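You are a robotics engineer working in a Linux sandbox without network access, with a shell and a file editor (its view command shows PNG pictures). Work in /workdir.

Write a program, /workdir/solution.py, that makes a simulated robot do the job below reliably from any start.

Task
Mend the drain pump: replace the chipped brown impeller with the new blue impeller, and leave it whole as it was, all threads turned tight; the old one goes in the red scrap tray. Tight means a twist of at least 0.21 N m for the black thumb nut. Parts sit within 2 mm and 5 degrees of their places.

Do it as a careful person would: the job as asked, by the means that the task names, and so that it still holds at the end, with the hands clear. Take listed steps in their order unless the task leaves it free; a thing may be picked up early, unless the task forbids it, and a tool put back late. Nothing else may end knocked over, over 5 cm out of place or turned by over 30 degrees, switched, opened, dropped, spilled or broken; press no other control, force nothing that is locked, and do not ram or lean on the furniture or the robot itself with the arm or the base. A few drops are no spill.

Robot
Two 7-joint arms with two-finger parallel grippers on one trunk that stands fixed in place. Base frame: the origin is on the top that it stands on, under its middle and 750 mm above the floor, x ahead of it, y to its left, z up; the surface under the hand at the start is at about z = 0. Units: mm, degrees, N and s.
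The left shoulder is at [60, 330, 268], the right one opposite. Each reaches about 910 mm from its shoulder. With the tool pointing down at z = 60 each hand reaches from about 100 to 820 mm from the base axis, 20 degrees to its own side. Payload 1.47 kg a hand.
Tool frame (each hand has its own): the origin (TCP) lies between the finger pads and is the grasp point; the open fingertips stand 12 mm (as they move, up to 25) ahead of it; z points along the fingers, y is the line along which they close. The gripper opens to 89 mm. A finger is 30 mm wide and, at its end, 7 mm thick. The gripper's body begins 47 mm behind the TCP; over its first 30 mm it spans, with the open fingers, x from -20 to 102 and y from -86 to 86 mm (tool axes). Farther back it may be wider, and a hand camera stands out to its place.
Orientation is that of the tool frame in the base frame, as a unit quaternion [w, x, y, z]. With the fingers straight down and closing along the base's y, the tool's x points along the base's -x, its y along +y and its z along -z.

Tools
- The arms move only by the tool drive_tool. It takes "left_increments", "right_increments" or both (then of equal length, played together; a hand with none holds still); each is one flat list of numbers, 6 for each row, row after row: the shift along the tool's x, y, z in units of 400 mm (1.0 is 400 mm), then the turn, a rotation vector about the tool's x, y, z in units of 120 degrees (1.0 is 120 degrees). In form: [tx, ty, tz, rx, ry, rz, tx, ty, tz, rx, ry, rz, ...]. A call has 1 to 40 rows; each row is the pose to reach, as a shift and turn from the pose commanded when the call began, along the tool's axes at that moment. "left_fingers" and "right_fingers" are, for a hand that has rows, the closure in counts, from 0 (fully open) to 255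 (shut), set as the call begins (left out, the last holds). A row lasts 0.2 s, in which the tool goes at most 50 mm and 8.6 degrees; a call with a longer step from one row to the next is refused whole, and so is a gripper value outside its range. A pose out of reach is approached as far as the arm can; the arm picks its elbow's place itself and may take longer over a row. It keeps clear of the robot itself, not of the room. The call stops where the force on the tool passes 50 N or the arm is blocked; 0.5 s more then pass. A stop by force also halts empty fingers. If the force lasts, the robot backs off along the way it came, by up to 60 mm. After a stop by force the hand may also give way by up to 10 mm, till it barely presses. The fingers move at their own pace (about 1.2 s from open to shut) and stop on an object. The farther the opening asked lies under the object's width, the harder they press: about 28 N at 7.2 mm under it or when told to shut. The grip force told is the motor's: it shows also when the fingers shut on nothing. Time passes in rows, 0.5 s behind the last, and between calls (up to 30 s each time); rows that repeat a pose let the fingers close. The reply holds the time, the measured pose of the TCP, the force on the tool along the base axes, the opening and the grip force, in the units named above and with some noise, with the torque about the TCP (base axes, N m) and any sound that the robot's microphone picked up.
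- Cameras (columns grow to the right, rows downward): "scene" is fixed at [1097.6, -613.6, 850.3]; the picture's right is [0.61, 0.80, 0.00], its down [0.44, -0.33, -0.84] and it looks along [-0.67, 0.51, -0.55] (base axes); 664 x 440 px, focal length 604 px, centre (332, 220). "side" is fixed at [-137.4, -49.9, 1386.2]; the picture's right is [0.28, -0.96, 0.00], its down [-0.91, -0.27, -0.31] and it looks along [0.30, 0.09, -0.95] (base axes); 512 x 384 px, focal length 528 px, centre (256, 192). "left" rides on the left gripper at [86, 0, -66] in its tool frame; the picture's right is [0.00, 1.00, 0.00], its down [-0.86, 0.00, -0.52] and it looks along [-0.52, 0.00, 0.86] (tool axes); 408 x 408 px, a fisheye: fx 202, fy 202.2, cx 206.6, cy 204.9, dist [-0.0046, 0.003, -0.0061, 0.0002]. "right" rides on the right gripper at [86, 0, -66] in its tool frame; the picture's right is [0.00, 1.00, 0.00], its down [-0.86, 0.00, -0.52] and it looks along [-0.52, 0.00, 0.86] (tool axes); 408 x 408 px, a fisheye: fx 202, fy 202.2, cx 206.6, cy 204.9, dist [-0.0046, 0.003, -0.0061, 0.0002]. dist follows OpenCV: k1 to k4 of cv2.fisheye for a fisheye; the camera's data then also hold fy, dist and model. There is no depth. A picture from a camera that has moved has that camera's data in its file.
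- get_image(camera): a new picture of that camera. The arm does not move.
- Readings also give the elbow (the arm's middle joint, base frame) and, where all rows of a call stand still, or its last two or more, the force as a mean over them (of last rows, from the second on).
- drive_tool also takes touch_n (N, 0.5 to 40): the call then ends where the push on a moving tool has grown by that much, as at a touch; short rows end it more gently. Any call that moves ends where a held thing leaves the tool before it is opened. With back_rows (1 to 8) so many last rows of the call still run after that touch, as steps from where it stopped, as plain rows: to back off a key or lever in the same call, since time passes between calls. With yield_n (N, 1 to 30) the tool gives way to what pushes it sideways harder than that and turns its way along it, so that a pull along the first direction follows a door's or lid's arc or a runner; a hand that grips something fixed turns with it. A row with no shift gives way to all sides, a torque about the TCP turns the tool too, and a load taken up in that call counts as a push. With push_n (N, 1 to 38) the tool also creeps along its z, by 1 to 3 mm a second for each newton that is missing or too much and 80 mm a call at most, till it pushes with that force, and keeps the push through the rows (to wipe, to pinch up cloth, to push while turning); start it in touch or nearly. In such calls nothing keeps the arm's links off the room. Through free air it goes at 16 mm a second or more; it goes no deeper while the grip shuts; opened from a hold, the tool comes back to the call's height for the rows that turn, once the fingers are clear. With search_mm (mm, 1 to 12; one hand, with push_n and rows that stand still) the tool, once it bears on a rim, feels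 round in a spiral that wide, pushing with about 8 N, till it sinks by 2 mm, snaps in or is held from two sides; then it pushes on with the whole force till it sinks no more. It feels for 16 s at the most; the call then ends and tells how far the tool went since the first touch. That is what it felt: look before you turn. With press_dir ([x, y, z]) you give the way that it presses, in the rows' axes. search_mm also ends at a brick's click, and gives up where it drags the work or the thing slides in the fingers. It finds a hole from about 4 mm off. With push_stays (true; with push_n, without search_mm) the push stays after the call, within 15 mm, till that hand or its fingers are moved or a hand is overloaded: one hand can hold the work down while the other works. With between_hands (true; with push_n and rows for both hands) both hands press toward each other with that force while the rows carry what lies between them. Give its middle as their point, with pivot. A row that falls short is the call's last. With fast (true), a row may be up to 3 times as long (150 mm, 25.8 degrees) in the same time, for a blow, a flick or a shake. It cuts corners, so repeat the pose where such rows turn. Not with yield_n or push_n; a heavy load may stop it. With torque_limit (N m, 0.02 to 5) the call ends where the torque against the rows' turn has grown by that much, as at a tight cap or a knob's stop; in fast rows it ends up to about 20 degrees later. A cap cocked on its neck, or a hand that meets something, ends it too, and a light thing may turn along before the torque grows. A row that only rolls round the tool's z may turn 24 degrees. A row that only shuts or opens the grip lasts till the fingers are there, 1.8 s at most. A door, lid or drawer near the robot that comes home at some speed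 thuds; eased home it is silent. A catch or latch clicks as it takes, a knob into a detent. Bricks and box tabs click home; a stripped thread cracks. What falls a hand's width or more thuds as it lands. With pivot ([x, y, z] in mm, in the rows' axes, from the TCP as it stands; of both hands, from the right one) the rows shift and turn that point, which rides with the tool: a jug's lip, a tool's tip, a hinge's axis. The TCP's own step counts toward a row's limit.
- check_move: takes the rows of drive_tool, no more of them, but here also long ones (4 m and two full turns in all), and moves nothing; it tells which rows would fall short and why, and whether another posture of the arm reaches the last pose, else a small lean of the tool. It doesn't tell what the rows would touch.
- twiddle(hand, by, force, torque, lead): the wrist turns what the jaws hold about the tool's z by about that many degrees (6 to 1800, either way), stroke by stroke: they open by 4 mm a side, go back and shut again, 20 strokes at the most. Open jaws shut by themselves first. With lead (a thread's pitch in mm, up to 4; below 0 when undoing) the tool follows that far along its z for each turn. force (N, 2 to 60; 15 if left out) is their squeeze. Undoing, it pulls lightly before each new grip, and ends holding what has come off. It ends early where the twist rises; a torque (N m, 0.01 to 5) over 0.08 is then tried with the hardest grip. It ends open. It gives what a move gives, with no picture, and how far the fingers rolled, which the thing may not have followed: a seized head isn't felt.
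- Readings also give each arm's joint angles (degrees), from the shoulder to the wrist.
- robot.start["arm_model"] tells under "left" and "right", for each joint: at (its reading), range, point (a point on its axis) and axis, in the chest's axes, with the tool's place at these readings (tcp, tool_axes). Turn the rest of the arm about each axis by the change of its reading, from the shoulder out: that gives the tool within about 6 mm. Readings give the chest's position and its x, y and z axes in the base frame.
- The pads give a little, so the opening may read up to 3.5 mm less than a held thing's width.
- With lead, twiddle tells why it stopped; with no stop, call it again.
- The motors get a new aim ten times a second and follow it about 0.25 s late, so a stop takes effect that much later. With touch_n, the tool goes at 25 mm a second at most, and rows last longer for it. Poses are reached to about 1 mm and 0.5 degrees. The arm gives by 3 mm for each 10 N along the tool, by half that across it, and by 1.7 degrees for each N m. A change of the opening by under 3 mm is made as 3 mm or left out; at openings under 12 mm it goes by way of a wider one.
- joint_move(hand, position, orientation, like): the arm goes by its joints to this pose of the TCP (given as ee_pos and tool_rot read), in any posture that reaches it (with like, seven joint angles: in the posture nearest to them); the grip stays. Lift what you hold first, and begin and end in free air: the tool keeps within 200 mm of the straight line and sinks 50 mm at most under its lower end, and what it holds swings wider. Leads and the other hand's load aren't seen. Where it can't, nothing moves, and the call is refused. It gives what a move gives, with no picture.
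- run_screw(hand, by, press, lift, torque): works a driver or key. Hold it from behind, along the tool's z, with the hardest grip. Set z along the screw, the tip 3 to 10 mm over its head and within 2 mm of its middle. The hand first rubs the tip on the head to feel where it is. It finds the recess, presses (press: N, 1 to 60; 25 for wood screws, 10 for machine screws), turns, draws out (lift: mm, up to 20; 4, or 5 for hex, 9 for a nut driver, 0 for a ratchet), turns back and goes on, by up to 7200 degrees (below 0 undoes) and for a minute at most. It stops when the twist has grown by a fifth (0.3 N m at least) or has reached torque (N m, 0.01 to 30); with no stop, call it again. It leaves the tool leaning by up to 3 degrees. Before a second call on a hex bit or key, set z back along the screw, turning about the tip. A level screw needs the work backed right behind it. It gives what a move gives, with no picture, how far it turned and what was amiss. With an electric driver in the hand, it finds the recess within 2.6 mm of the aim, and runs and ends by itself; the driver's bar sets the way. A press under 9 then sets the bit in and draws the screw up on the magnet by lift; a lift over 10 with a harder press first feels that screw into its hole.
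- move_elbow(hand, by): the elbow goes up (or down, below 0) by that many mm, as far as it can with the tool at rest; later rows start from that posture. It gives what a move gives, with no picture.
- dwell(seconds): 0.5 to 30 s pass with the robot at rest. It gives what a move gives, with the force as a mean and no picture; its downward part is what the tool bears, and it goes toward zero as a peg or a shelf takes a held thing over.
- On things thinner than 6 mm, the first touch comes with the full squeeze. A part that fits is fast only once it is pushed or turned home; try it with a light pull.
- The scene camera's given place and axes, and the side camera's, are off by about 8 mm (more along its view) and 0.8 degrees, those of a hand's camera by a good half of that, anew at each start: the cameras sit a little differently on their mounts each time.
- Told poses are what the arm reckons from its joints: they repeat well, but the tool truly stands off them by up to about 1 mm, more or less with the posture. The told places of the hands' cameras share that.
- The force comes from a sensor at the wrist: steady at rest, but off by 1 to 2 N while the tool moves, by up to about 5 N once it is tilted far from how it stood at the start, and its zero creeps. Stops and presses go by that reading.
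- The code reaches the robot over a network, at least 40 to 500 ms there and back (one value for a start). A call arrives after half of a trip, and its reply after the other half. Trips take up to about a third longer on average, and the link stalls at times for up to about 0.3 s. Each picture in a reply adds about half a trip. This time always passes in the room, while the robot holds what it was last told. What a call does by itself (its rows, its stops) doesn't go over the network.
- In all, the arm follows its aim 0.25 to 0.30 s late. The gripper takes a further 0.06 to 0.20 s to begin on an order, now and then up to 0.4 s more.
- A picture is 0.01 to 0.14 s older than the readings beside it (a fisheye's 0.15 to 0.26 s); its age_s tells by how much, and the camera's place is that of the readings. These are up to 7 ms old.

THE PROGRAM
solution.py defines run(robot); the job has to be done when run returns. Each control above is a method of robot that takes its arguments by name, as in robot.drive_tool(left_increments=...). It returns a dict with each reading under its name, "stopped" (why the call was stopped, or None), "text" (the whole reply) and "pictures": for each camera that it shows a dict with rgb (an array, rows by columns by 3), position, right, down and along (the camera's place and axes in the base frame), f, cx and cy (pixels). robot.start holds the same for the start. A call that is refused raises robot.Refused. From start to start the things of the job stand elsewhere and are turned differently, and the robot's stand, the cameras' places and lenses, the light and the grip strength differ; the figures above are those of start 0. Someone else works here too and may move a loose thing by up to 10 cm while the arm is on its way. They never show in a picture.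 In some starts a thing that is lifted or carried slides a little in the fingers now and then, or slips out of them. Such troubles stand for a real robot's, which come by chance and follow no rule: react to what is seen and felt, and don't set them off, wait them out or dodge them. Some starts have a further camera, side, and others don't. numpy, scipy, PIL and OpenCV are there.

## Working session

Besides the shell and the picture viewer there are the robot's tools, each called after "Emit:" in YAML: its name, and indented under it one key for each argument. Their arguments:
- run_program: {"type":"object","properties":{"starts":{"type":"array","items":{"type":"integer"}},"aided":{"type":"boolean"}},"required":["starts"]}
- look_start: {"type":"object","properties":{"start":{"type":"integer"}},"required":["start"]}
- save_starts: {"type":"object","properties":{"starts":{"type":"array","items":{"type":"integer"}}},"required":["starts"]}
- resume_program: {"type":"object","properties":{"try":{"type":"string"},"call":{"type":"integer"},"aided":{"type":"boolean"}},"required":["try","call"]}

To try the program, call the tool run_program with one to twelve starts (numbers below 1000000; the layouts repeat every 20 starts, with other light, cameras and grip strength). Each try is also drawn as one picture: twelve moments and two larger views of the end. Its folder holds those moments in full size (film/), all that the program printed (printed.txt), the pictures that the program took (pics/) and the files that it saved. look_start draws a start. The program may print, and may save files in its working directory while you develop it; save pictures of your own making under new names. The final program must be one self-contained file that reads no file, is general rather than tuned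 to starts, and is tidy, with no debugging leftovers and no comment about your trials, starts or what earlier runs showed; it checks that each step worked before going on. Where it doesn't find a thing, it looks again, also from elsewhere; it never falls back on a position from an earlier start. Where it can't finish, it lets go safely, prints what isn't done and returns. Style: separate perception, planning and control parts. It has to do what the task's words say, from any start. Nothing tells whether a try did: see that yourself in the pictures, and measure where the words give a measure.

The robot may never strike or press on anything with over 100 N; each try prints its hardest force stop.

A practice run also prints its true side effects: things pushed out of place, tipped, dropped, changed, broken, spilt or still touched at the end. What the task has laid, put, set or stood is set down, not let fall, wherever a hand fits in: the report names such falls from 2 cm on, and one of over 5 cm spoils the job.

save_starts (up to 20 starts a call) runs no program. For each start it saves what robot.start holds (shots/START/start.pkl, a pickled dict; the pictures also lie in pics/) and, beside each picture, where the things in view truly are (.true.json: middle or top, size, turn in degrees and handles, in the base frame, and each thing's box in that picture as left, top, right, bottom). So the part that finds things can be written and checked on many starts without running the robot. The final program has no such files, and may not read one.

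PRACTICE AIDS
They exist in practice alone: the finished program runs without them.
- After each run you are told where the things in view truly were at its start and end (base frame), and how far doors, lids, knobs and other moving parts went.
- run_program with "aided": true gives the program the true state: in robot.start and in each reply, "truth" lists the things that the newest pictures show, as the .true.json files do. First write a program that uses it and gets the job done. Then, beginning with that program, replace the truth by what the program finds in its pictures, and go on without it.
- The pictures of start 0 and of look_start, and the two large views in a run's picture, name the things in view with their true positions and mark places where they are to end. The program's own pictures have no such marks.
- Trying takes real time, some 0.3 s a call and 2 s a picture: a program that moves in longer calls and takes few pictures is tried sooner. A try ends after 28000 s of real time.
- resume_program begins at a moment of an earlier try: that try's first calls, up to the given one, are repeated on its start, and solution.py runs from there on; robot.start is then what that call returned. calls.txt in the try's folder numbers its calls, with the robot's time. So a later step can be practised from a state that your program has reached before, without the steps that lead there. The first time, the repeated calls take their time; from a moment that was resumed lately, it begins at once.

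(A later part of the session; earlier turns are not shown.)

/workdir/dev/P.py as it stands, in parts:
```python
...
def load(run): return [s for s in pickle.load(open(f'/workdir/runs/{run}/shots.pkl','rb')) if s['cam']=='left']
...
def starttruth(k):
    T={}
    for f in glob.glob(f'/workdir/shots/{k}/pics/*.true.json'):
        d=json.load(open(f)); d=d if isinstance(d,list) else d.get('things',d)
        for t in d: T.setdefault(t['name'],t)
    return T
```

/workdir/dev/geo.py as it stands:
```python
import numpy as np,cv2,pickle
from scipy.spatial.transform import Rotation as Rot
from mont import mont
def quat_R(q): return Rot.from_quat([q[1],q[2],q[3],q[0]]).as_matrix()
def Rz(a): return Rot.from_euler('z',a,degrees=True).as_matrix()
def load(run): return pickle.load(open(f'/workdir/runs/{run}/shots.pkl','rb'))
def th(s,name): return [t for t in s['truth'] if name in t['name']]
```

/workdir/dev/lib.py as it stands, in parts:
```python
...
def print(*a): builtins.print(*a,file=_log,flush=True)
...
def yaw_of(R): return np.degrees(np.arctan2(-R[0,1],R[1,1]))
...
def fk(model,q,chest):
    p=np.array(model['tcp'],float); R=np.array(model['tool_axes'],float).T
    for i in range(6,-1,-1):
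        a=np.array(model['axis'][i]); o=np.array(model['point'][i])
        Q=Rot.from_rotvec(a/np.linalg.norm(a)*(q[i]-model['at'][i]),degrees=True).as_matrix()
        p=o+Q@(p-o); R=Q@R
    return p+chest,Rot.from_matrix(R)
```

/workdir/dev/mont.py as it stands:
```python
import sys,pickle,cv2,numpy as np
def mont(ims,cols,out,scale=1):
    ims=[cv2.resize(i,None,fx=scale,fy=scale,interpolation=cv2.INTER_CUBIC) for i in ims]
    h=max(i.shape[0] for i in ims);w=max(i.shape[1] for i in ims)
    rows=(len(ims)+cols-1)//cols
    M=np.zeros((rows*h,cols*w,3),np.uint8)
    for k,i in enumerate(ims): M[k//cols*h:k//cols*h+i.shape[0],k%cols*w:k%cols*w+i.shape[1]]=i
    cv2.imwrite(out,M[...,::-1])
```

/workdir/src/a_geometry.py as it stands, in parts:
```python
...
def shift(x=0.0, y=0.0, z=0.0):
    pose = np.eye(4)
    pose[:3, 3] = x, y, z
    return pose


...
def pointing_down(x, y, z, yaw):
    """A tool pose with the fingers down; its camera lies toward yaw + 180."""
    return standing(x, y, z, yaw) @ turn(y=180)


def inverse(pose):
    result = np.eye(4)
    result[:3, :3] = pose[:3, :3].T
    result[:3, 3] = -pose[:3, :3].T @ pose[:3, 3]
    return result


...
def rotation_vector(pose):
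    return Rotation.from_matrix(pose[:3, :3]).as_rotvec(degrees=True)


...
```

```bash
cd /workdir; cat dev/lib.py; echo ------; cat dev/e6.py
```

```text
import numpy as np, pickle, time, builtins
from scipy.spatial.transform import Rotation as Rot
_log=open('log.txt','w')
def print(*a): builtins.print(*a,file=_log,flush=True)
def quat_R(q): return Rot.from_quat([q[1],q[2],q[3],q[0]]).as_matrix()
DOWN=np.diag([-1.,1.,-1.])
def Rz(a): return Rot.from_euler('z',a,degrees=True).as_matrix()
def Ry(a): return Rot.from_euler('y',a,degrees=True).as_matrix()
def Rx(a): return Rot.from_euler('x',a,degrees=True).as_matrix()
def down(yaw=0,pitch=0): return Rz(yaw)@DOWN@Ry(pitch)
def wrap(a,p=360): return (a+p/2)%p-p/2
def yaw_of(R): return np.degrees(np.arctan2(-R[0,1],R[1,1]))
def counts(w): return int(np.clip(round(np.interp(w,[0,7.9,18.8,30,36.8,54,72,88.8],[255,230,200,170,150,100,50,0])),0,255))
def tip(w): return 12+np.sqrt(55**2-(35.465-(88.8-w)/2)**2)-42.04
SH={'left':np.array([60,330.]),'right':np.array([60,-330.])}
def bearing(h,p): d=np.array(p[:2])-SH[h]; return np.degrees(np.arctan2(d[1],d[0]))
class Bot:
    def __init__(s,robot,maxcalls=200,maxwall=900):
        s.r=robot; s.last=dict(robot.start); s.n=0; s.cmd={}; s.shots=[]; s.t0=time.time(); s.maxcalls=maxcalls; s.maxwall=maxwall
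    def pose(s,h): return np.array(s.last[h+'_ee_pos'],float),quat_R(s.last[h+'_tool_rot'])
    def call(s,name,**k):
        if s.n>=s.maxcalls or time.time()-s.t0>s.maxwall:
            s.save(); raise RuntimeError('watchdog')
        r=getattr(s.r,name)(**k); s.last={**s.last,**r}; s.n+=1
        return r
    def drive(s,h,rows,fingers=None,**k):
        kw={h+'_increments':[float(x) for r in rows for x in np.r_[np.array(r[:3])/400,np.array(r[3:])/120]],**k}
        if fingers is not None: kw[h+'_fingers']=int(fingers)
        return s.call('drive_tool',**kw)
    def move(s,h,p,R=None,step=45,turn=8.3,fingers=None,hold=0,**k):
        p0,R0=s.aim(h); p=np.array(p,float)
        if R is None: R=R0
        j=(1 if h=='left' else -1)*s.last[h+'_joint angles'][6]-(bearing(h,p)-bearing(h,p0))
        dy=wrap(yaw_of(R)-yaw_of(R0)); dy=wrap(j+dy)-j
        w=Rot.from_matrix((Rz(dy)@R0).T@R).as_rotvec()
        n=int(max(1,np.ceil(np.linalg.norm(p-p0)/step),np.ceil((abs(dy)+np.degrees(np.linalg.norm(w)))/turn)))
        P=[(p0+(p-p0)*i/n,Rz(dy*i/n)@R0@Rot.from_rotvec(w*i/n).as_matrix()) for i in range(1,n+1)]
        P+=[P[-1]]*hold
        for a in range(0,len(P),40):
            rows=[np.r_[R0.T@(q-p0),Rot.from_matrix(R0.T@Q).as_rotvec(degrees=True)] for q,Q in P[a:a+40]]
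            r=s.drive(h,rows,fingers,**k)
            if r['stopped']: break
            p0,R0=P[a:a+40][-1]
        s.cmd[h]=(p0,R0) if not r['stopped'] and 'push_n' not in k else s.pose(h)
        return r
    def aim(s,h):
        p,R=s.pose(h)
        if h in s.cmd and np.linalg.norm(s.cmd[h][0]-p)<8 and Rot.from_matrix(R.T@s.cmd[h][1]).magnitude()<0.05: return s.cmd[h]
        return p,R
    def sync(s,h): s.cmd[h]=s.pose(h)
    def fine(s,h,p,R):
        s.move(h,p,R,hold=1)
        for i in range(2):
            if np.linalg.norm(s.pose(h)[0]-p)<0.35: break
            s.sync(h); s.move(h,p,R,hold=1)
    def grip(s,h,c): return s.drive(h,[[0]*6],c)
    def pic(s,c,tag=''):
        r=s.call('get_image',camera=c); p=r['pictures'][c]
        s.shots.append(dict(tag=tag,cam=c,pic=p,truth=r.get('truth'),read={k:v for k,v in s.last.items() if k not in('pictures','truth','arm_model')}))
        return p
    def save(s): pickle.dump(s.shots,open('shots.pkl','wb'))
    def show(s,h,tag=''):
        l=s.last; p,R=s.pose(h); w=Rot.from_matrix(R@down(yaw_of(R)).T).as_rotvec(degrees=True)
        print(tag,'#%d t'%s.n,l['t'],'w%d'%(time.time()-s.t0),l[h+'_ee_pos'],'yaw %.1f tilt %.1f %.1f'%(yaw_of(R),w[0],w[1]),'F',l[h+'_contact_force'],'T',l[h+'_torque'],'op',l[h+'_opening'],l[h+'_finger_force'],'J7',l[h+'_joint angles'][6],(l['stopped'] or '')[:60])
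def things(r,name): return [t for t in r['truth'] if name in t['name']]
def tr(b,tag='',names=('nut','impeller','cover','motor'),cam='scene'):
    r=b.call('get_image',camera=cam)
    print(tag,'; '.join('%s %s %d %d'%(t['name'][-12:],[int(x) for x in t['centre']],t['yaw'],t['tilt']) for t in r['truth'] if any(w in t['name'] for w in names)))
    return r
def head(r): 
    return ' | '.join(l for l in r['text'].split('\n') if not l.startswith(('left','right','chest','t:')))

def fk(model,q,chest):
    p=np.array(model['tcp'],float); R=np.array(model['tool_axes'],float).T
    for i in range(6,-1,-1):
        a=np.array(model['axis'][i]); o=np.array(model['point'][i])
        Q=Rot.from_rotvec(a/np.linalg.norm(a)*(q[i]-model['at'][i]),degrees=True).as_matrix()
        p=o+Q@(p-o); R=Q@R
    return p+chest,Rot.from_matrix(R)
------
H='left'
def T(b,name):
    L=things(b.last,name)
    return L
def vec(t,z=0): return np.r_[t['centre'][:2],z]
def views(b,c,tag,yaws=(-30,150,250),z=165):
    for yaw,dx in zip(yaws,(50,75,30,60)):
        b.move(H,c+[0,0,z]+Rz(yaw)@[dx,0,0],down(yaw),hold=1); b.pic(H,tag)
def rel(b,p): b.move(H,b.aim(H)[0]+np.array(p),step=15)
def setdown(b,spot,z,w,tag):
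    R=b.aim(H)[1]
    b.move(H,[*spot,max(b.aim(H)[0][2],z+60)],R); b.move(H,[*spot,z+20],R,hold=1); b.pic(H,tag+'_low'); tr(b,'low',(tag[:5],),H)
    b.move(H,[*spot,z-12],R,step=2,touch_n=3); b.show(H,'touch')
    b.grip(H,counts(w)); b.move(H,[*spot,z+70],R,step=25,hold=1); b.pic(H,tag+'_down')
    b.move(H,np.r_[spot,z+70]+R@[-70,0,0],R,hold=1); b.pic(H,tag+'_down')
def profile(b,p,R,z1,dz,fmax,tag):
    out=[]
    z=b.aim(H)[0][2]
    for i in range(30):
        z+=dz
        if (z-z1)*np.sign(dz)>0.01: break
        r=b.move(H,[p[0],p[1],z],R,step=2,hold=2); F=r['left_contact_force']
        out.append('%.1f:%s'%(r['left_ee_pos'][2],F))
        if np.linalg.norm(F)>fmax or r['stopped']: out.append(str(r['stopped'])); break
    print(tag,' '.join(out))
def run(robot):
    b=Bot(robot,520,3000)
    try: job(b,robot)
    finally: b.save()
def job(b,robot):
    b.move(H,[330,40,340],down(0),fingers=0)
    b.move('right',[330,-660,420],down(60))
    q=[115,-20,-172,70,0,105,0]
    p,R=fk(robot.start['arm_model']['right'],q,np.array(robot.start['chest position'])); x,y,z,w=R.as_quat()
    print('park',p)
    r=b.call('joint_move',hand='right',position=p.tolist(),orientation=[w,x,y,z],like=q); print(r['right_joint angles'],r['right_elbow'],head(r))
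    b.pic(H,'over'); b.pic('scene','over'); b.pic(H,'over')
    m=T(b,'motor')[0]; nuts=sorted([vec(t) for t in T(b,'nut')],key=lambda n:-np.linalg.norm(n-vec(m)))
    cy=m['yaw']; tray=vec(T(b,'red scrap')[0]); board=T(b,'board')[0]; blue=vec(T(b,'blue')[0])
    c=(vec(m)+nuts[0]+nuts[1]+Rz(cy)@[5,0,0])/3
    cand=[vec(board)+Rz(board['yaw'])@[i,j,0] for i in(-60,0,60) for j in (-65,0,60)]
    cand=[s for s in cand if np.linalg.norm(s-blue)>75]; cand.sort(key=lambda s:s[0]); spots=[cand[0][:2],cand[1][:2]]
    cspot=np.array([c[0]+165,-250]) if c[0]<300 else np.array([170,-130.])
    b.move(H,c+[60,0,300],down(0)); views(b,c,'pump',(-35,100,175,255))
    Y=190
    for n,spot in zip(nuts,spots):
        b.move(H,n+[0,0,175],down(Y),fingers=counts(42),hold=1); b.pic(H,'nuthover')
        b.move(H,n+[0,0,134],down(Y),step=15); b.show(H,'atnut'); print(b.last.get("left joints allow a turn about the tool's z of"))
        for i in range(6):
            r=b.call('twiddle',hand=H,by=-1800,force=30,lead=-1,torque=0.8); print(head(r)); b.show(H); b.sync(H)
            if r['left_opening']<31: break
        b.pic(H,'nut_off')
        rel(b,[0,0,25]); b.pic(H,'nut_held'); tr(b,'lift',('nut',),H); b.show(H)
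        setdown(b,spot,36,44,'nut'); b.move(H,b.aim(H)[0]*[1,1,0]+[0,0,180])
    print('CALL nuts off',b.n)
    views(b,c,'nonuts',(130,230))
    YC=wrap(cy-190,180)+190
    b.move(H,c+[0,0,170],down(YC),fingers=counts(48),hold=1); b.pic(H,'coverhover')
    b.move(H,c+[0,0,134],step=15); b.grip(H,255); b.show(H,'closed'); b.pic(H,'cover_grip')
    profile(b,c,down(YC),146,2,40,'coverlift'); profile(b,c,down(YC),194,12,40,'coverlift'); b.pic(H,'cover_held'); tr(b,'',cam=H)
    setdown(b,cspot,62,48,'cover')
    b.move(H,[*cspot,180]); views(b,c,'open',(130,230),160)
    print('CALL cover off',b.n)
    b.move(H,c+[0,0,150],down(YC),fingers=counts(60),hold=1); b.pic(H,'oldhover')
    b.move(H,c+[0,0,99],step=10,touch_n=6); b.show(H,'atold'); b.grip(H,255); b.show(H,'closed'); b.pic(H,'old_grip')
    profile(b,c,down(YC),121,1.5,45,'oldlift'); tr(b,'',cam=H)
    b.move(H,c+[0,0,160]); b.pic(H,'old_held')
    b.move(H,tray+[0,0,160],down(YC)); b.pic(H,'tray')
    setdown(b,tray[:2],30,58,'brown')
    b.move(H,[*tray[:2],180]); views(b,c,'bare',(130,230),160)
    print('CALL old out',b.n)
    b.move(H,[*blue[:2],180]); b.pic(H,'x'); t=T(b,'blue')[0]
    for i in range(2):
        yb=wrap(t['yaw']-150,90)+150; blue=vec(t)
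        b.move(H,blue+[0,0,75],down(yb),fingers=counts(62),hold=1); b.pic(H,'bluehover'); t=T(b,'blue')[0]
    b.move(H,blue+[0,0,35],step=10,touch_n=6); b.grip(H,255); b.show(H,'closed'); b.pic(H,'blue_grip')
    b.move(H,blue+[0,0,160]); b.move(H,c+[0,0,160],down(YC)); b.fine(H,c+[0,0,124],down(YC)); b.pic(H,'blue_over'); tr(b,'',cam=H); b.show(H)
    print('CALL blue over',b.n)
    profile(b,c,down(YC),92,-1.5,12,'bluein'); tr(b,'',cam=H)
    r=b.drive(H,[[0]*6]*5,push_n=20,search_mm=4); print(head(r)); b.show(H); b.sync(H); b.pic(H,'blue_in')
    b.grip(H,counts(60)); b.move(H,c+[0,0,160],down(YC),step=15); tr(b,'blue released',cam=H); views(b,c,'new',(130,),160)
    b.move(H,[*cspot,170],down(YC)); b.pic(H,'x'); t=T(b,'cover')[0]; cc=vec(t)+Rz(t['yaw'])@[2.5,14.3,0]; yc=wrap(t['yaw']-YC,180)+YC
    b.move(H,cc+[0,0,100],down(yc),fingers=counts(48),hold=1); b.pic(H,'coverhover2')
    b.move(H,cc+[0,0,62],step=10,touch_n=6); b.grip(H,255); b.show(H,'closed'); b.pic(H,'cover_grip2')
    b.move(H,cc+[0,0,195]); b.move(H,c+[0,0,195],down(YC)); b.fine(H,c+[0,0,184],down(YC)); b.pic(H,'cover_over'); tr(b,'',cam=H)
    print('CALL cover over',b.n)
    profile(b,c,down(YC),128,-2,12,'coverin'); tr(b,'',cam=H)
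    r=b.drive(H,[[0]*6]*5,push_n=15,search_mm=4); print(head(r)); b.show(H); b.sync(H)
    b.grip(H,counts(48)); b.move(H,c+[0,0,180],down(YC),step=15); tr(b,'cover released',cam=H)
    for n,spot in zip(nuts,spots):
        b.move(H,[*spot,180],down(Y))
        for i in range(2):
            b.pic(H,'nuthover2'); s=min([vec(t) for t in T(b,'nut') if t['centre'][2]<50],key=lambda v:np.linalg.norm(v[:2]-spot))
            b.move(H,s+[0,0,75],down(Y),fingers=counts(44),hold=1)
        b.move(H,s+[0,0,36],step=10,touch_n=6); b.grip(H,255); b.show(H,'closed'); b.pic(H,'nut_grip2')
        b.move(H,s+[0,0,170]); b.move(H,n+[0,0,170]); b.fine(H,n+[0,0,150],down(Y)); b.pic(H,'nut_over'); tr(b,'',('nut',),H)
        print('CALL nut over',b.n)
        profile(b,n,down(Y),134,-1,5,'nutin')
        if b.pose(H)[0][2]>143.5:
            r=b.drive(H,[[0]*6]*5,push_n=8,search_mm=3); print(head(r)); b.show(H); b.sync(H)
        for i in range(5):
            r=b.call('twiddle',hand=H,by=1800,force=20,lead=1,torque=0.32); print(head(r)); b.show(H); b.sync(H)
            if r['stopped']: break
        b.grip(H,counts(44)); rel(b,[0,0,45]); tr(b,'',cam=H)
    views(b,c,'done',(130,))
```

```bash
cd /workdir; cat dev/e8.py; echo ------; cat dev/P.py; echo -----; cat dev/m1.py; cat dev/layouts.json | head -c 1500; ls dev runs shots | head -120
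```

```text
import re
from scipy.optimize import least_squares
LAY=[[260, -135, -94], [218, -201, -35], [288, -138, -45], [328, -230, -144], [225, -263, -98], [246, -156, -26], [223, -248, -73], [179, -165, -89], [162, -151, -141], [337, -180, -121], [334, -239, -103], [276, -202, -110], [283, -192, -76], [238, -147, -142], [355, -180, -80], [250, -139, -138], [217, -235, -59], [349, -165, -56], [316, -129, -67], [268, -219, -102],[170,-260,-125],[175,-250,-150],[170,-255,-30],[360,-260,-130]]
CH=np.array([0,0,268.])
def chain(m,q):
    T=np.eye(3);t=np.zeros(3);pts=[]
    for i in range(7):
        a=np.array(m['axis'][i]);a=a/np.linalg.norm(a);o=np.array(m['point'][i])
        pts.append(T@o+t+CH)
        Q=Rot.from_rotvec(a*(q[i]-m['at'][i]),degrees=True).as_matrix()
        t=t+T@(o-Q@o);T=T@Q
    return T@m['tcp']+t+CH,T@np.array(m['tool_axes']).T,np.array(pts)
def swivel(pts):
    u=pts[5]-pts[1]; u/=np.linalg.norm(u); r=np.cross(u,[0,0,1]); r/=np.linalg.norm(r); up=np.cross(r,u); e=pts[3]-pts[1]
    return np.degrees(np.arctan2(e@r,e@up))
def ik(m,p,R,seed,sw):
    rg=np.array(m['range'])
    def f(q):
        P,Q,pts=chain(m,q); return np.r_[P-p,Rot.from_matrix(R.T@Q).as_rotvec(degrees=True)*3,0.2*(swivel(pts)-sw)]
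    r=least_squares(f,seed,bounds=(rg[:,0]+8,rg[:,1]-8),max_nfev=60); return r.x,np.linalg.norm(r.fun[:6])
def rows_for(b,h,poses):
    p0,R0=b.pose(h)
    return [float(x) for q,Q in poses for x in np.r_[R0.T@(q-p0)/400,Rot.from_matrix(R0.T@Q).as_rotvec(degrees=True)/120]]
def run(robot):
    b=Bot(robot,400,900); m=robot.start['arm_model']['right']
    k=[386.2,462.3,378.0,319.0,461.9,386.0].index(robot.start['left_ee_pos'][0])
    b.move('left',[330,140,340],down(0),fingers=counts(56))
    b.move('right',[400,-500,330],down(0),fingers=counts(12))
    for fam,seed in (('std',[-80,30,70,130,0,70,60]),('flip',[100,-30,-100,130,0,70,60])):
      for x,y,yaw in LAY[k::6]:
        c=np.array([x,y,0.]); opts=[]
        for sx,base in((52.5,yaw),(-57.5,yaw+180)):
            rel=np.clip(wrap(-35-base),-48,48); opts.append((abs(wrap(base+rel+35)),sx,wrap(base+rel),rel,base))
        _,sx,phi,rel,base=min(opts); t=45
        R=Rz(phi)@Ry(t)@down(180); P=c+Rz(yaw)@[sx,0,72]-R@[15,0,25]
        j=np.clip(wrap(base-bearing('left',c)-180),-168,168); yl=j+bearing('left',c)+180
        b.move('left',[330,140,340],down(j+bearing('left',[330,140])+180))
        for sw in (25,50):
            S=P+[0,0,150]+Rz(phi)@[30,0,0]
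            q,e=ik(m,S,R,np.array(seed,float),sw); qq=Rot.from_matrix(R).as_quat()
            try:
                r=b.call('joint_move',hand='right',position=S.tolist(),orientation=np.roll(qq,1).tolist(),like=q.tolist())
                rp=[(P+[0,0,60]+Rz(phi)@[10,0,0],R),(P,R),(P,R),(P,R),(P,R)]
                lp=[b.pose('left')]*2+[(c+[0,0,z],down(yl)) for z in(230,150,99)]
                r=b.call('check_move',left_increments=rows_for(b,'left',lp),right_increments=rows_for(b,'right',rp))
                print(fam,sw,x,y,yaw,'phi',phi,'q',np.round(q),'e%.1f'%e,np.round(b.last['right_joint angles']),r['text'].replace('\n',' | ')[:400])
            except robot.Refused as e: print(fam,sw,x,y,yaw,'refused',e)
------
import sys,glob,pickle,os,time,json
exec(compile(''.join(open(f).read() for f in sorted(glob.glob('/workdir/src/[a-h]_*.py'))),'src','exec'))
from mont import mont
np.set_printoptions(precision=2,suppress=True,linewidth=200)
def load(run): return [s for s in pickle.load(open(f'/workdir/runs/{run}/shots.pkl','rb')) if s['cam']=='left']
def toolpose(r,h='left'):
    T=shift(*r[h+'_ee_pos']); T[:3,:3]=Rotation.from_quat(np.roll(r[h+'_tool_rot'],-1)).as_matrix(); return T
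def mkview(s,mount):
    v=View(s['pic'],toolpose(s['read']),s['read']['left_opening'],mount); v.rgb=np.ascontiguousarray(s['pic']['rgb']); return v
def th(s,name): return [t for t in (s['truth'] or []) if name in t['name'] and 'centre' in t]
def overlay(view,shape,pose,k=4,half=None,col=(0,255,0)):
    im=cv2.resize(view.rgb,None,fx=k,fy=k,interpolation=cv2.INTER_CUBIC)
    _,px,n=view.model_edges(shape,pose)
    for p in px: cv2.circle(im,tuple(np.rint((p+0.5)*k-0.5).astype(int).tolist()),1,col,-1)
    if half:
        c=((px.min(0)+px.max(0))/2) if len(px) else np.array([204,204]); c=np.clip(c,half,408-half).astype(int)
        im=im[(c[1]-half)*k:(c[1]+half)*k,(c[0]-half)*k:(c[0]+half)*k]
    return im
def whole(nuts=(0,1)):
    s=PUMP.plus(COVER,shift(z=DECK_Z))
    for i in nuts: s=s.plus(NUT,shift(STUD_XS[i],0,SLEEVE_Z))
    return s
MOUNTS={'0':[-0.9,-2.77,-3.61,-0.07,0.35,0.39],'4':[4.83,2.66,3.73,0.02,0.27,0.06],'8':[1.27,3.08,3.24,0.34,-0.12,-0.12],'14':[-0.13,0.33,-3.45,-0.2,0.1,-0.22],'22':[2.74,4.39,-5.11,0.05,0.07,0.06],'25':[-0.6,6.61,3.82,-0.41,0.29,0.16]}
def starttruth(k):
    T={}
    for f in glob.glob(f'/workdir/shots/{k}/pics/*.true.json'):
        d=json.load(open(f)); d=d if isinstance(d,list) else d.get('things',d)
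        for t in d: T.setdefault(t['name'],t)
    return T
-----
import sys
from geo import *
run=sys.argv[1]; a=int(sys.argv[2]); b=int(sys.argv[3])
S=[s for s in load(run) if s['cam']=='left']
print(len(S))
ims=[]
for i,s in list(enumerate(S))[a:b]:
    im=s['pic']['rgb'].copy(); cv2.putText(im,f"{i} {s['tag']}",(3,14),0,0.5,(255,255,0),1); ims.append(im)
mont(ims,4,'/workdir/v/m.png')
[[260, -135, -94], [218, -201, -35], [288, -138, -45], [328, -230, -144], [225, -263, -98], [246, -156, -26], [223, -248, -73], [179, -165, -89], [162, -151, -141], [337, -180, -121], [334, -239, -103], [276, -202, -110], [283, -192, -76], [238, -147, -142], [355, -180, -80], [250, -139, -138], [217, -235, -59], [349, -165, -56], [316, -129, -67], [268, -219, -102]]dev:
P.py
col.py
col2.py
dims.json
dims.py
dimsfit.pkl
e1.py
e2.py
e3.py
e4.py
e5.py
e6.py
e7.py
e8.py
geo.py
ik.py
lay.py
layouts.json
lib.py
m1.py
m2.py
m3.py
mont.py
t1.py
t2.py
t3.py
t4.py
t5.py

runs:
002_start0
003_start0
004_start0
005_start1
005_start17
005_start7
005_start8
006_start8
007_start4
007_start8
008_start4
008_start7
008_start8
009_start0
009_start14
009_start22
009_start25
009_start4
009_start8
010_start0
010_start4
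010_start8
011_start4
011_start8
012_start0
012_start1
012_start2
012_start3
012_start4
012_start5

shots:
0
1
10
11
12
13
14
15
16
17
18
19
2
3
4
5
6
7
8
9
```

View /workdir/start0/pics/000_scene.png

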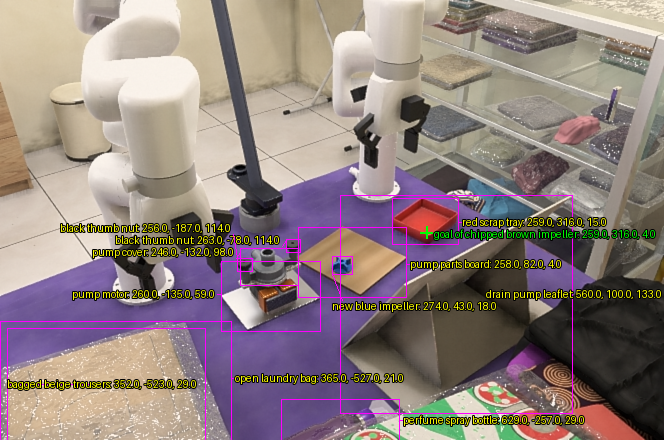

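```bash
cd /workdir; cat runs/009_start0/log.txt | cut -c1-420 | head -90; ls runs/009_start0
```

```text
park [ 326.03907776 -754.58619611  346.56577573]
[108.3, -20.4, -162.9, 70.1, -2.5, 105.0, 2.0] [120.8, -467.0, 525.0] 
atnut #18 t 36.8 w37 [263.0, -78.6, 134.1] yaw -170.0 tilt 0.1 0.1 F [0.2, 0.2, 0.1] T [-0.03, 0.02, 0.0] op 42.0 0.1 J7 74.2 
[250.0, -100.0]
fingers rolled: -800.0 | strokes: 5
 #19 t 100.8 w193 [263.7, -76.6, 136.2] yaw -89.9 tilt 0.1 1.1 F [0.0, 0.0, -0.5] T [0.0, -0.01, 0.01] op 40.8 0.1 J7 153.9 
fingers rolled: -720.0 | strokes: 5
 #20 t 163.9 w328 [263.4, -77.5, 137.9] yaw -89.7 tilt -0.4 0.2 F [0.2, 0.2, -0.2] T [-0.03, 0.03, -0.01] op 38.9 0.1 J7 155.0 
fingers rolled: -720.0 | strokes: 5 | stopped: it has come off its thread and is still held
 #21 t 224.7 w453 [263.1, -78.5, 145.5] yaw -89.9 tilt -0.2 -0.6 F [0.1, 0.1, -0.4] T [-0.03, 0.01, 0.0] op 25.9 27.8 J7 155.6 it has come off its thread and is still held
lift ck thumb nut [263, -78, 151] -22 0; ck thumb nut [256, -187, 114] -94 0
 #25 t 226.8 w460 [263.0, -77.9, 170.5] yaw -89.9 tilt -0.2 -0.6 F [0.2, 0.1, -0.4] T [-0.02, 0.02, 0.0] op 25.6 13.1 J7 154.5 
low ck thumb nut [182, 128, 36] -22 0; ck thumb nut [256, -187, 114] -94 0
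touch #30 t 236.8 w474 [181.7, 127.2, 35.9] yaw -89.8 tilt -0.2 -0.6 F [0.4, 0.1, -0.1] T [-0.01, 0.04, 0.0] op 25.6 27.6 J7 137.8 stopped in row 12 (left hand): the force on the tool changed
atnut #39 t 250.2 w488 [256.4, -186.8, 134.1] yaw -169.8 tilt -0.0 0.1 F [0.5, -0.2, -0.1] T [0.02, 0.06, 0.0] op 40.8 0.0 J7 87.6 
[290.0, -90.0]
fingers rolled: -790.0 | strokes: 5
 #40 t 313.1 w643 [256.5, -187.4, 136.2] yaw -100.5 tilt 0.4 0.5 F [0.2, 0.0, -0.2] T [-0.02, 0.04, 0.0] op 40.8 0.2 J7 150.8 
fingers rolled: -730.0 | strokes: 5
 #41 t 376.8 w778 [256.1, -186.9, 138.1] yaw -89.8 tilt -0.5 -0.2 F [0.7, 0.2, -0.2] T [-0.03, 0.09, -0.01] op 38.9 0.0 J7 160.8 
fingers rolled: -720.0 | strokes: 5 | stopped: it has come off its thread and is still held
 #42 t 436.5 w868 [256.5, -187.2, 145.3] yaw -89.7 tilt 0.2 -0.2 F [0.5, 0.3, -0.9] T [-0.06, 0.05, -0.01] op 25.6 27.7 J7 161.2 it has come off its thread and is still held
lift ck thumb nut [182, 127, 17] -22 0; ck thumb nut [257, -187, 151] -22 1
 #46 t 438.7 w873 [256.7, -187.0, 170.4] yaw -89.7 tilt 0.2 -0.2 F [0.3, 0.4, -1.1] T [-0.06, 0.04, -0.01] op 25.6 28.0 J7 161.0 
low ck thumb nut [182, 127, 17] -22 0; ck thumb nut [194, 68, 36] -22 1
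touch #51 t 449.5 w885 [194.6, 68.0, 33.1] yaw -89.7 tilt 0.2 -0.2 F [0.4, 0.2, 0.2] T [-0.04, 0.09, -0.01] op 25.6 27.6 J7 152.8 stopped in row 13 (left hand): the force on the tool changed
CALL nuts off 57
closed #65 t 473.6 w905 [259.0, -134.4, 134.7] yaw -93.9 tilt -0.1 -0.1 F [0.4, 0.1, -0.9] T [-0.04, 0.05, -0.01] op 28.8 27.8 J7 150.7 
coverlift 136.6:[0.4, 0.2, -1.5] 138.3:[0.1, 0.1, -1.5] 141.0:[0.5, 0.2, -1.8] 142.7:[0.3, 0.2, -1.7] 144.4:[0.4, 0.2, -1.6] 146.1:[0.4, 0.2, -1.4]
coverlift 158.9:[0.4, 0.2, -1.4] 170.6:[0.4, 0.0, -1.8] 182.3:[0.5, 0.2, -1.5] 194.7:[0.4, 0.1, -1.3]
 pump motor [260, -135, 59] -94 0; lue impeller [274, 43, 18] 172 0; pump cover [246, -132, 158] -94 0; ck thumb nut [182, 127, 17] -22 0; ck thumb nut [194, 68, 17] -22 0; own impeller [260, -135, 82] -94 0
low pump cover [411, -247, 47] -94 0
touch #83 t 505.2 w941 [424.7, -250.0, 62.7] yaw -93.9 tilt -0.1 -0.1 F [-0.1, 0.6, -0.4] T [-0.08, 0.01, -0.02] op 28.8 28.2 J7 139.0 stopped in row 13 (left hand): the force on the tool changed
CALL cover off 93
atold #96 t 531.0 w960 [259.5, -133.9, 99.5] yaw -94.2 tilt -0.2 0.0 F [0.3, 0.3, -0.9] T [-0.07, 0.04, 0.0] op 60.0 0.0 J7 151.6 
closed #97 t 533.3 w962 [259.6, -133.9, 99.9] yaw -94.2 tilt -0.2 0.0 F [1.2, 2.6, -0.1] T [-0.07, 0.02, -0.03] op 45.6 27.0 J7 151.6 
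oldlift 99.9:[2.2, 1.9, -2.5] 99.9:[2.7, 0.9, -4.8] 99.9:[3.5, -1.2, -8.5] 100.0:[4.1, -2.4, -10.6] 100.0:[2.7, -1.9, -12.9] 101.6:[-0.2, 0.6, -16.7] 103.2:[0.4, 0.2, -17.7] 104.4:[0.4, 0.1, -18.0] 106.2:[0.5, 0.2, -18.2] 107.3:[0.4, 0.2, -18.2] 109.1:[0.4, 0.2, -18.2] 110.0:[0.4, 0.4, -18.2] 111.9:[0.2, 0.2, -18.2] 113.5:[0.3, 0.3, -18.4]
 pump motor [258, -134, 71] -94 3; lue impeller [274, 43, 18] 172 0; pump cover [411, -247, 26] -94 0; ck thumb nut [182, 127, 17] -22 0; ck thumb nut [194, 68, 17] -22 0; own impeller [259, -134, 95] -94 0
low own impeller [266, 316, 112] -93 1
touch #122 t 569.7 w1009 [265.4, 317.6, 127.9] yaw -93.8 tilt -0.7 -0.3 F [-0.5, 0.5, -15.1] T [-0.03, 0.09, 0.0] op 45.6 26.8 J7 113.6 stopped in row 2 (left hand): the force on the tool changed 
CALL old out 132
closed #140 t 604.2 w1034 [273.4, 43.2, 35.1] yaw 172.1 tilt 0.2 -0.0 F [0.2, 0.0, -0.3] T [-0.02, 0.0, 0.0] op 45.6 26.9 J7 62.6 
 pump motor [260, 286, 88] -94 1; lue impeller [260, -135, 107] -94 0; pump cover [411, -247, 26] -94 0; ck thumb nut [182, 127, 17] -22 0; ck thumb nut [194, 68, 17] -22 0
 #148 t 614.3 w1046 [260.0, -135.4, 124.2] yaw -93.7 tilt 0.4 0.1 F [0.4, 0.2, -0.7] T [-0.05, 0.05, 0.0] op 45.6 27.7 J7 137.7 
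CALL blue over 148
bluein 122.8:[0.1, 0.0, -0.6] 122.0:[0.3, 0.0, -0.7] 120.0:[0.1, 0.1, -0.9] 119.1:[0.2, 0.1, -0.9] 116.5:[0.2, 0.1, -0.7] 115.4:[0.4, 0.1, -0.8] 114.3:[0.3, 0.2, -0.7] 112.0:[0.5, 0.0, -0.8] 111.1:[0.2, 0.0, -0.9] 109.0:[0.2, -0.2, -0.8] 107.9:[0.2, -0.2, -0.8] 107.0:[0.2, 0.1, -0.8] 104.7:[0.4, 0.0, -0.6] 103.6:[0.3, 0.0, -0.7] 101.3:[0.2, 0.1, -0.4] 100.5:[0.2, 0.1, -0.4] 99.5:[0.2, 0.1, -0.6] 97.4:[0.1, 0.2, -0.5]
 pump motor [260, 286, 88] -94 1; lue impeller [260, -134, 76] -94 0; pump cover [411, -247, 26] -94 0; ck thumb nut [182, 127, 17] -22 0; ck thumb nut [194, 68, 17] -22 0
the left tool went since the first touch: [-0.1, 0.1, -1.4] | stops so far: 2, the hardest at 54 N
 #171 t 671.6 w1102 [260.1, -134.8, 25.6] yaw -93.2 tilt -0.2 0.1 F [-1.9, -1.2, 6.7] T [0.09, 0.15, 0.06] op 45.6 26.8 J7 131.1 
blue released pump motor [260, 286, 88] -94 1; lue impeller [261, -134, 10] -93 0; pump cover [411, -247, 26] -94 0; ck thumb nut [182, 127, 17] -22 0; ck thumb nut [194, 68, 17] -22 0
closed #183 t 695.3 w1121 [425.1, -249.5, 56.5] yaw -94.6 tilt 0.8 -0.0 F [0.2, -0.1, -0.3] T [-0.07, 0.02, -0.02] op 28.8 28.2 J7 126.5 
 pump motor [260, 286, 88] -94 1; lue impeller [261, -134, 10] -93 0; pump cover [246, -133, 154] -93 1; ck thumb nut [182, 127, 17] -22 0; ck thumb nut [194, 68, 17] -22 0
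CALL cover over 191
coverin 182.1:[0.3, 0.1, -1.2] 180.6:[0.4, 0.0, -1.3] 178.3:[0.4, 0.1, -1.1] 176.0:[0.3, 0.1, -1.3] 174.0:[0.4, 0.2, -1.3] 172.3:[0.3, -0.1, -1.1] 170.2:[0.4, -0.1, -1.1] 168.1:[0.4, 0.2, -1.0] 165.9:[0.5, -0.1, -1.2] 164.6:[0.6, 0.0, -1.3] 162.4:[0.2, -0.1, -1.1] 160.1:[0.3, 0.0, -1.0] 158.3:[0.4, 0.0, -1.1] 156.1:[0.4, 0.1, -1.2] 154.2:[0.5, 0.0, -1.0] 151.9:[0.5, 0.1, -0.9] 150.0:[0.3, 0.3, -1.0] 147.9:[0.2, 0.3, 
 pump motor [260, 286, 88] -94 1; lue impeller [261, -134, 10] -93 0; pump cover [246, -134, 98] -93 1; ck thumb nut [182, 127, 17] -22 0; ck thumb nut [194, 68, 17] -22 0
the left tool went since the first touch: [3.8, 1.0, -4.0] | stops so far: 2, the hardest at 54 N
 #221 t 774.9 w1218 [264.0, -134.5, 52.5] yaw -94.6 tilt -0.1 0.2 F [-0.2, 2.6, 5.8] T [0.01, -0.05, 0.03] op 28.8 28.0 J7 127.2 
cover released pump motor [260, 286, 88] -94 1; lue impeller [260, -135, 10] -84 0; pump cover [250, -133, 26] -93 0; ck thumb nut [182, 127, 17] -22 0; ck thumb nut [194, 68, 17] -22 0
closed #231 t 792.6 w1233 [181.8, 127.5, 33.3] yaw -170.2 tilt 0.0 -0.1 F [-0.1, 0.5, 1.4] T [0.02, 0.04, -0.01] op 27.1 28.1 J7 111.5 
 ck thumb nut [263, -78, 133] -17 0; ck thumb nut [194, 68, 17] -22 0
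CALL nut over 239
nutin 148.2:[0.5, 0.1, -0.8] 147.3:[0.5, 0.0, -0.9] 146.1:[0.4, 0.1, -1.0] 144.9:[0.4, 0.0, -1.1] 143.9:[0.3, 0.0, -0.9] 143.5:[0.2, 0.1, -1.1] 142.3:[0.1, 0.0, -1.1] 141.2:[0.4, 0.1, -1.0] 140.2:[0.2, 0.0, -0.9] 139.2:[0.4, 0.0, -1.0] 138.3:[0.3, -0.4, -1.1] 136.9:[0.3, -0.2, -0.9] 136.0:[0.4, -0.1, -0.8] 135.0:[0.2, -0.1, -1.1] 133.7:[0.1, 0.0, -0.8] 133.8:[0.1, 0.2, -0.8]
stops so far: 2, the hardest at 54 N | fingers rolled: 280.0 | strokes: 2 | stopped: the grip shut on nothing
 #256 t 850.9 w1308 [263.0, -78.9, 129.3] yaw 89.8 tilt 0.0 0.0 F [0.0, 0.0, -0.7] T [-0.01, -0.03, 0.0] op 0.0 22.4 J7 3.5 the grip shut on nothing
 pump motor [260, 286, 88] -94 1; lue impeller [260, -135, 10] -84 0; pump cover [250, -133, 26] -93 0; ck thumb nut [263, -79, 43] 77 0; ck thumb nut [194, 68, 17] -22 0
closed #266 t 868.0 w1327 [193.9, 68.7, 35.7] yaw -170.2 tilt -0.0 0.2 F [-0.1, 0.0, -0.6] T [0.01, -0.03, 0.0] op 27.1 28.2 J7 92.1 
 ck thumb nut [263, -79, 43] 77 0; ck thumb nut [256, -186, 132] -21 0
CALL nut over 274
nutin 149.5:[0.2, 0.1, -0.9] 148.6:[0.0, -0.1, -0.9] 147.3:[0.1, -0.2, -0.8] 146.4:[0.1, -0.1, -0.7] 145.2:[0.4, 0.0, -0.7] 144.3:[0.4, 0.1, -0.9] 143.2:[0.6, 0.1, -0.6] 143.3:[0.6, 0.0, -0.7] 141.7:[0.4, 0.1, -0.7] 140.6:[0.2, 0.1, -0.7] 139.4:[0.3, 0.1, -0.6] 138.5:[0.3, 0.1, -0.5] 137.1:[0.2, 0.1, -0.6] 136.0:[0.2, -0.1, -0.6] 135.0:[0.2, 0.0, -0.8] 134.1:[0.2, 0.0, -0.7]
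stops so far: 2, the hardest at 54 N | fingers rolled: 230.0 | strokes: 2 | stopped: the grip shut on nothing
 #291 t 926.5 w1414 [256.9, -185.9, 132.0] yaw 140.1 tilt 0.1 0.1 F [0.0, 0.1, -0.7] T [-0.02, -0.03, -0.01] op 0.0 22.8 J7 22.0 the grip shut on nothing
 pump motor [260, 286, 88] -94 1; lue impeller [260, -135, 10] -84 0; pump cover [250, -133, 26] -93 0; ck thumb nut [263, -79, 43] 77 0; ck thumb nut [227, -211, 9] 141 180; own impeller [260, 285, 111] -91 2
calls.txt
film
film.png
log.txt
pics
printed.txt
shots.pkl
solution.py
```

```bash
cd /workdir/dev; cat > t6.py <<'E'
from P import *
S=load('009_start0')
ims=[cv2.resize(S[0]['pic']['rgb'],None,fx=2,fy=2,interpolation=cv2.INTER_CUBIC)]
im=cv2.cvtColor(cv2.imread('/workdir/start0/pics/000_left.png'),cv2.COLOR_BGR2RGB); ims.append(cv2.resize(im,(816,816),interpolation=cv2.INTER_CUBIC))
mont(ims,2,'/workdir/v/m.png')
from lib import fk
st=pickle.load(open('/workdir/shots/0/start.pkl','rb'))
p,R=fk(st['arm_model']['right'],[115,-20,-172,70,0,105,0],np.array(st['chest position']))
T=shift(*p);T[:3,:3]=R.as_matrix(); print(p,yaw_of(T),rotation_vector(inverse(pointing_down(*p,yaw_of(T)))@T))
for k in range(20):
    st=pickle.load(open(f'/workdir/shots/{k}/start.pkl','rb')); T=starttruth(k); l=T.get('drain pump leaflet')
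    print(k,st['left_ee_pos'],st['right_ee_pos'],st['right_tool_rot'],l and (l['centre'],l['size'],l['yaw']))
E
python t6.py; python -m pyflakes --version; python -m pycodestyle --version; rm -f log.txt
```

```text
[ 326.04 -754.59  346.57] -237.48394658482655 [  2.71 -14.82  -0.35]
0 [386.2, 64.1, 337.0] [447.5, -383.5, 309.9] [0.0, 0.0, 1.0, 0.0] ([560.0, 100.0, 133.0], [420.0, 193.0, 265.0], -90.0)
1 [462.3, 16.4, 300.6] [339.8, -411.9, 339.3] [-0.001, 0.001, 1.0, 0.001] ([550.0, 90.0, 133.0], [420.0, 193.0, 265.0], -90.0)
2 [378.0, 104.2, 293.7] [339.4, -195.2, 379.7] [0.0, -0.001, 1.0, 0.001] ([546.0, 103.0, 133.0], [420.0, 193.0, 265.0], -87.0)
3 [319.0, -30.4, 387.4] [422.5, -492.9, 282.1] [0.0, -0.001, 1.0, 0.0] ([564.0, 76.0, 133.0], [420.0, 193.0, 265.0], -90.0)
4 [461.9, -28.7, 325.5] [353.5, -535.0, 341.4] [0.001, 0.001, 1.0, -0.001] ([552.0, 69.0, 133.0], [420.0, 193.0, 265.0], -94.0)
5 [386.0, 69.8, 368.5] [372.1, -274.1, 367.8] [0.0, -0.001, 1.0, 0.001] ([597.0, 123.0, 133.0], [420.0, 193.0, 265.0], -94.0)
6 [317.4, -37.0, 376.1] [373.2, -521.1, 324.8] [0.001, 0.0, 1.0, -0.001] ([541.0, 107.0, 133.0], [420.0, 193.0, 265.0], -93.0)
7 [463.0, 12.5, 364.7] [425.7, -478.9, 277.2] [0.0, 0.001, 1.0, 0.001] ([490.0, 93.0, 133.0], [420.0, 193.0, 265.0], -88.0)
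8 [461.5, 30.3, 317.9] [373.7, -449.1, 387.2] [0.0, 0.0, 1.0, 0.0] ([504.0, 97.0, 133.0], [420.0, 193.0, 265.0], -88.0)
9 [390.1, 35.7, 319.9] [416.8, -344.1, 307.8] [0.0, 0.0, 1.0, 0.0] ([609.0, 92.0, 133.0], [420.0, 193.0, 265.0], -88.0)
10 [390.4, -40.8, 333.6] [401.8, -415.4, 327.7] [0.0, 0.0, 1.0, 0.0] ([544.0, 58.0, 133.0], [420.0, 193.0, 265.0], -84.0)
11 [462.0, 26.7, 387.8] [343.1, -310.3, 385.1] [-0.002, -0.002, 1.0, 0.002] ([590.0, 98.0, 133.0], [420.0, 193.0, 265.0], -90.0)
12 [463.2, 3.3, 298.1] [417.9, -485.9, 311.0] [0.0, 0.0, 1.0, 0.0] ([543.0, 64.0, 133.0], [420.0, 193.0, 265.0], -93.0)
13 [462.3, 32.5, 258.1] [344.6, -308.8, 377.7] [0.0, 0.0, 1.0, 0.0] ([553.0, 115.0, 133.0], [420.0, 193.0, 265.0], -93.0)
14 [384.6, 73.8, 341.9] [357.2, -295.0, 318.0] [0.001, 0.001, 1.0, -0.001] ([562.0, 71.0, 133.0], [420.0, 193.0, 265.0], -91.0)
15 [317.2, 44.3, 369.2] [371.8, -274.7, 339.5] [0.0, -0.001, 1.0, 0.0] ([598.0, 114.0, 133.0], [420.0, 193.0, 265.0], -93.0)
16 [390.0, -35.0, 296.6] [380.8, -440.6, 384.9] [0.0, 0.0, 1.0, 0.0] ([544.0, 116.0, 133.0], [420.0, 193.0, 265.0], -94.0)
17 [381.6, 89.1, 335.2] [274.2, -668.3, 278.8] [0.002, 0.001, 1.0, 0.001] ([560.0, 50.0, 133.0], [420.0, 193.0, 265.0], -90.0)
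18 [382.2, 85.2, 294.1] [414.8, -206.0, 309.0] [0.0, 0.001, 1.0, -0.001] ([552.0, 114.0, 133.0], [420.0, 193.0, 265.0], -93.0)
19 [390.5, -31.5, 293.7] [394.5, -399.5, 327.5] [0.002, -0.001, 1.0, 0.0] ([548.0, 88.0, 133.0], [420.0, 193.0, 265.0], -87.0)
python3.13: No module named pyflakes
python3.13: No module named pycodestyle
```

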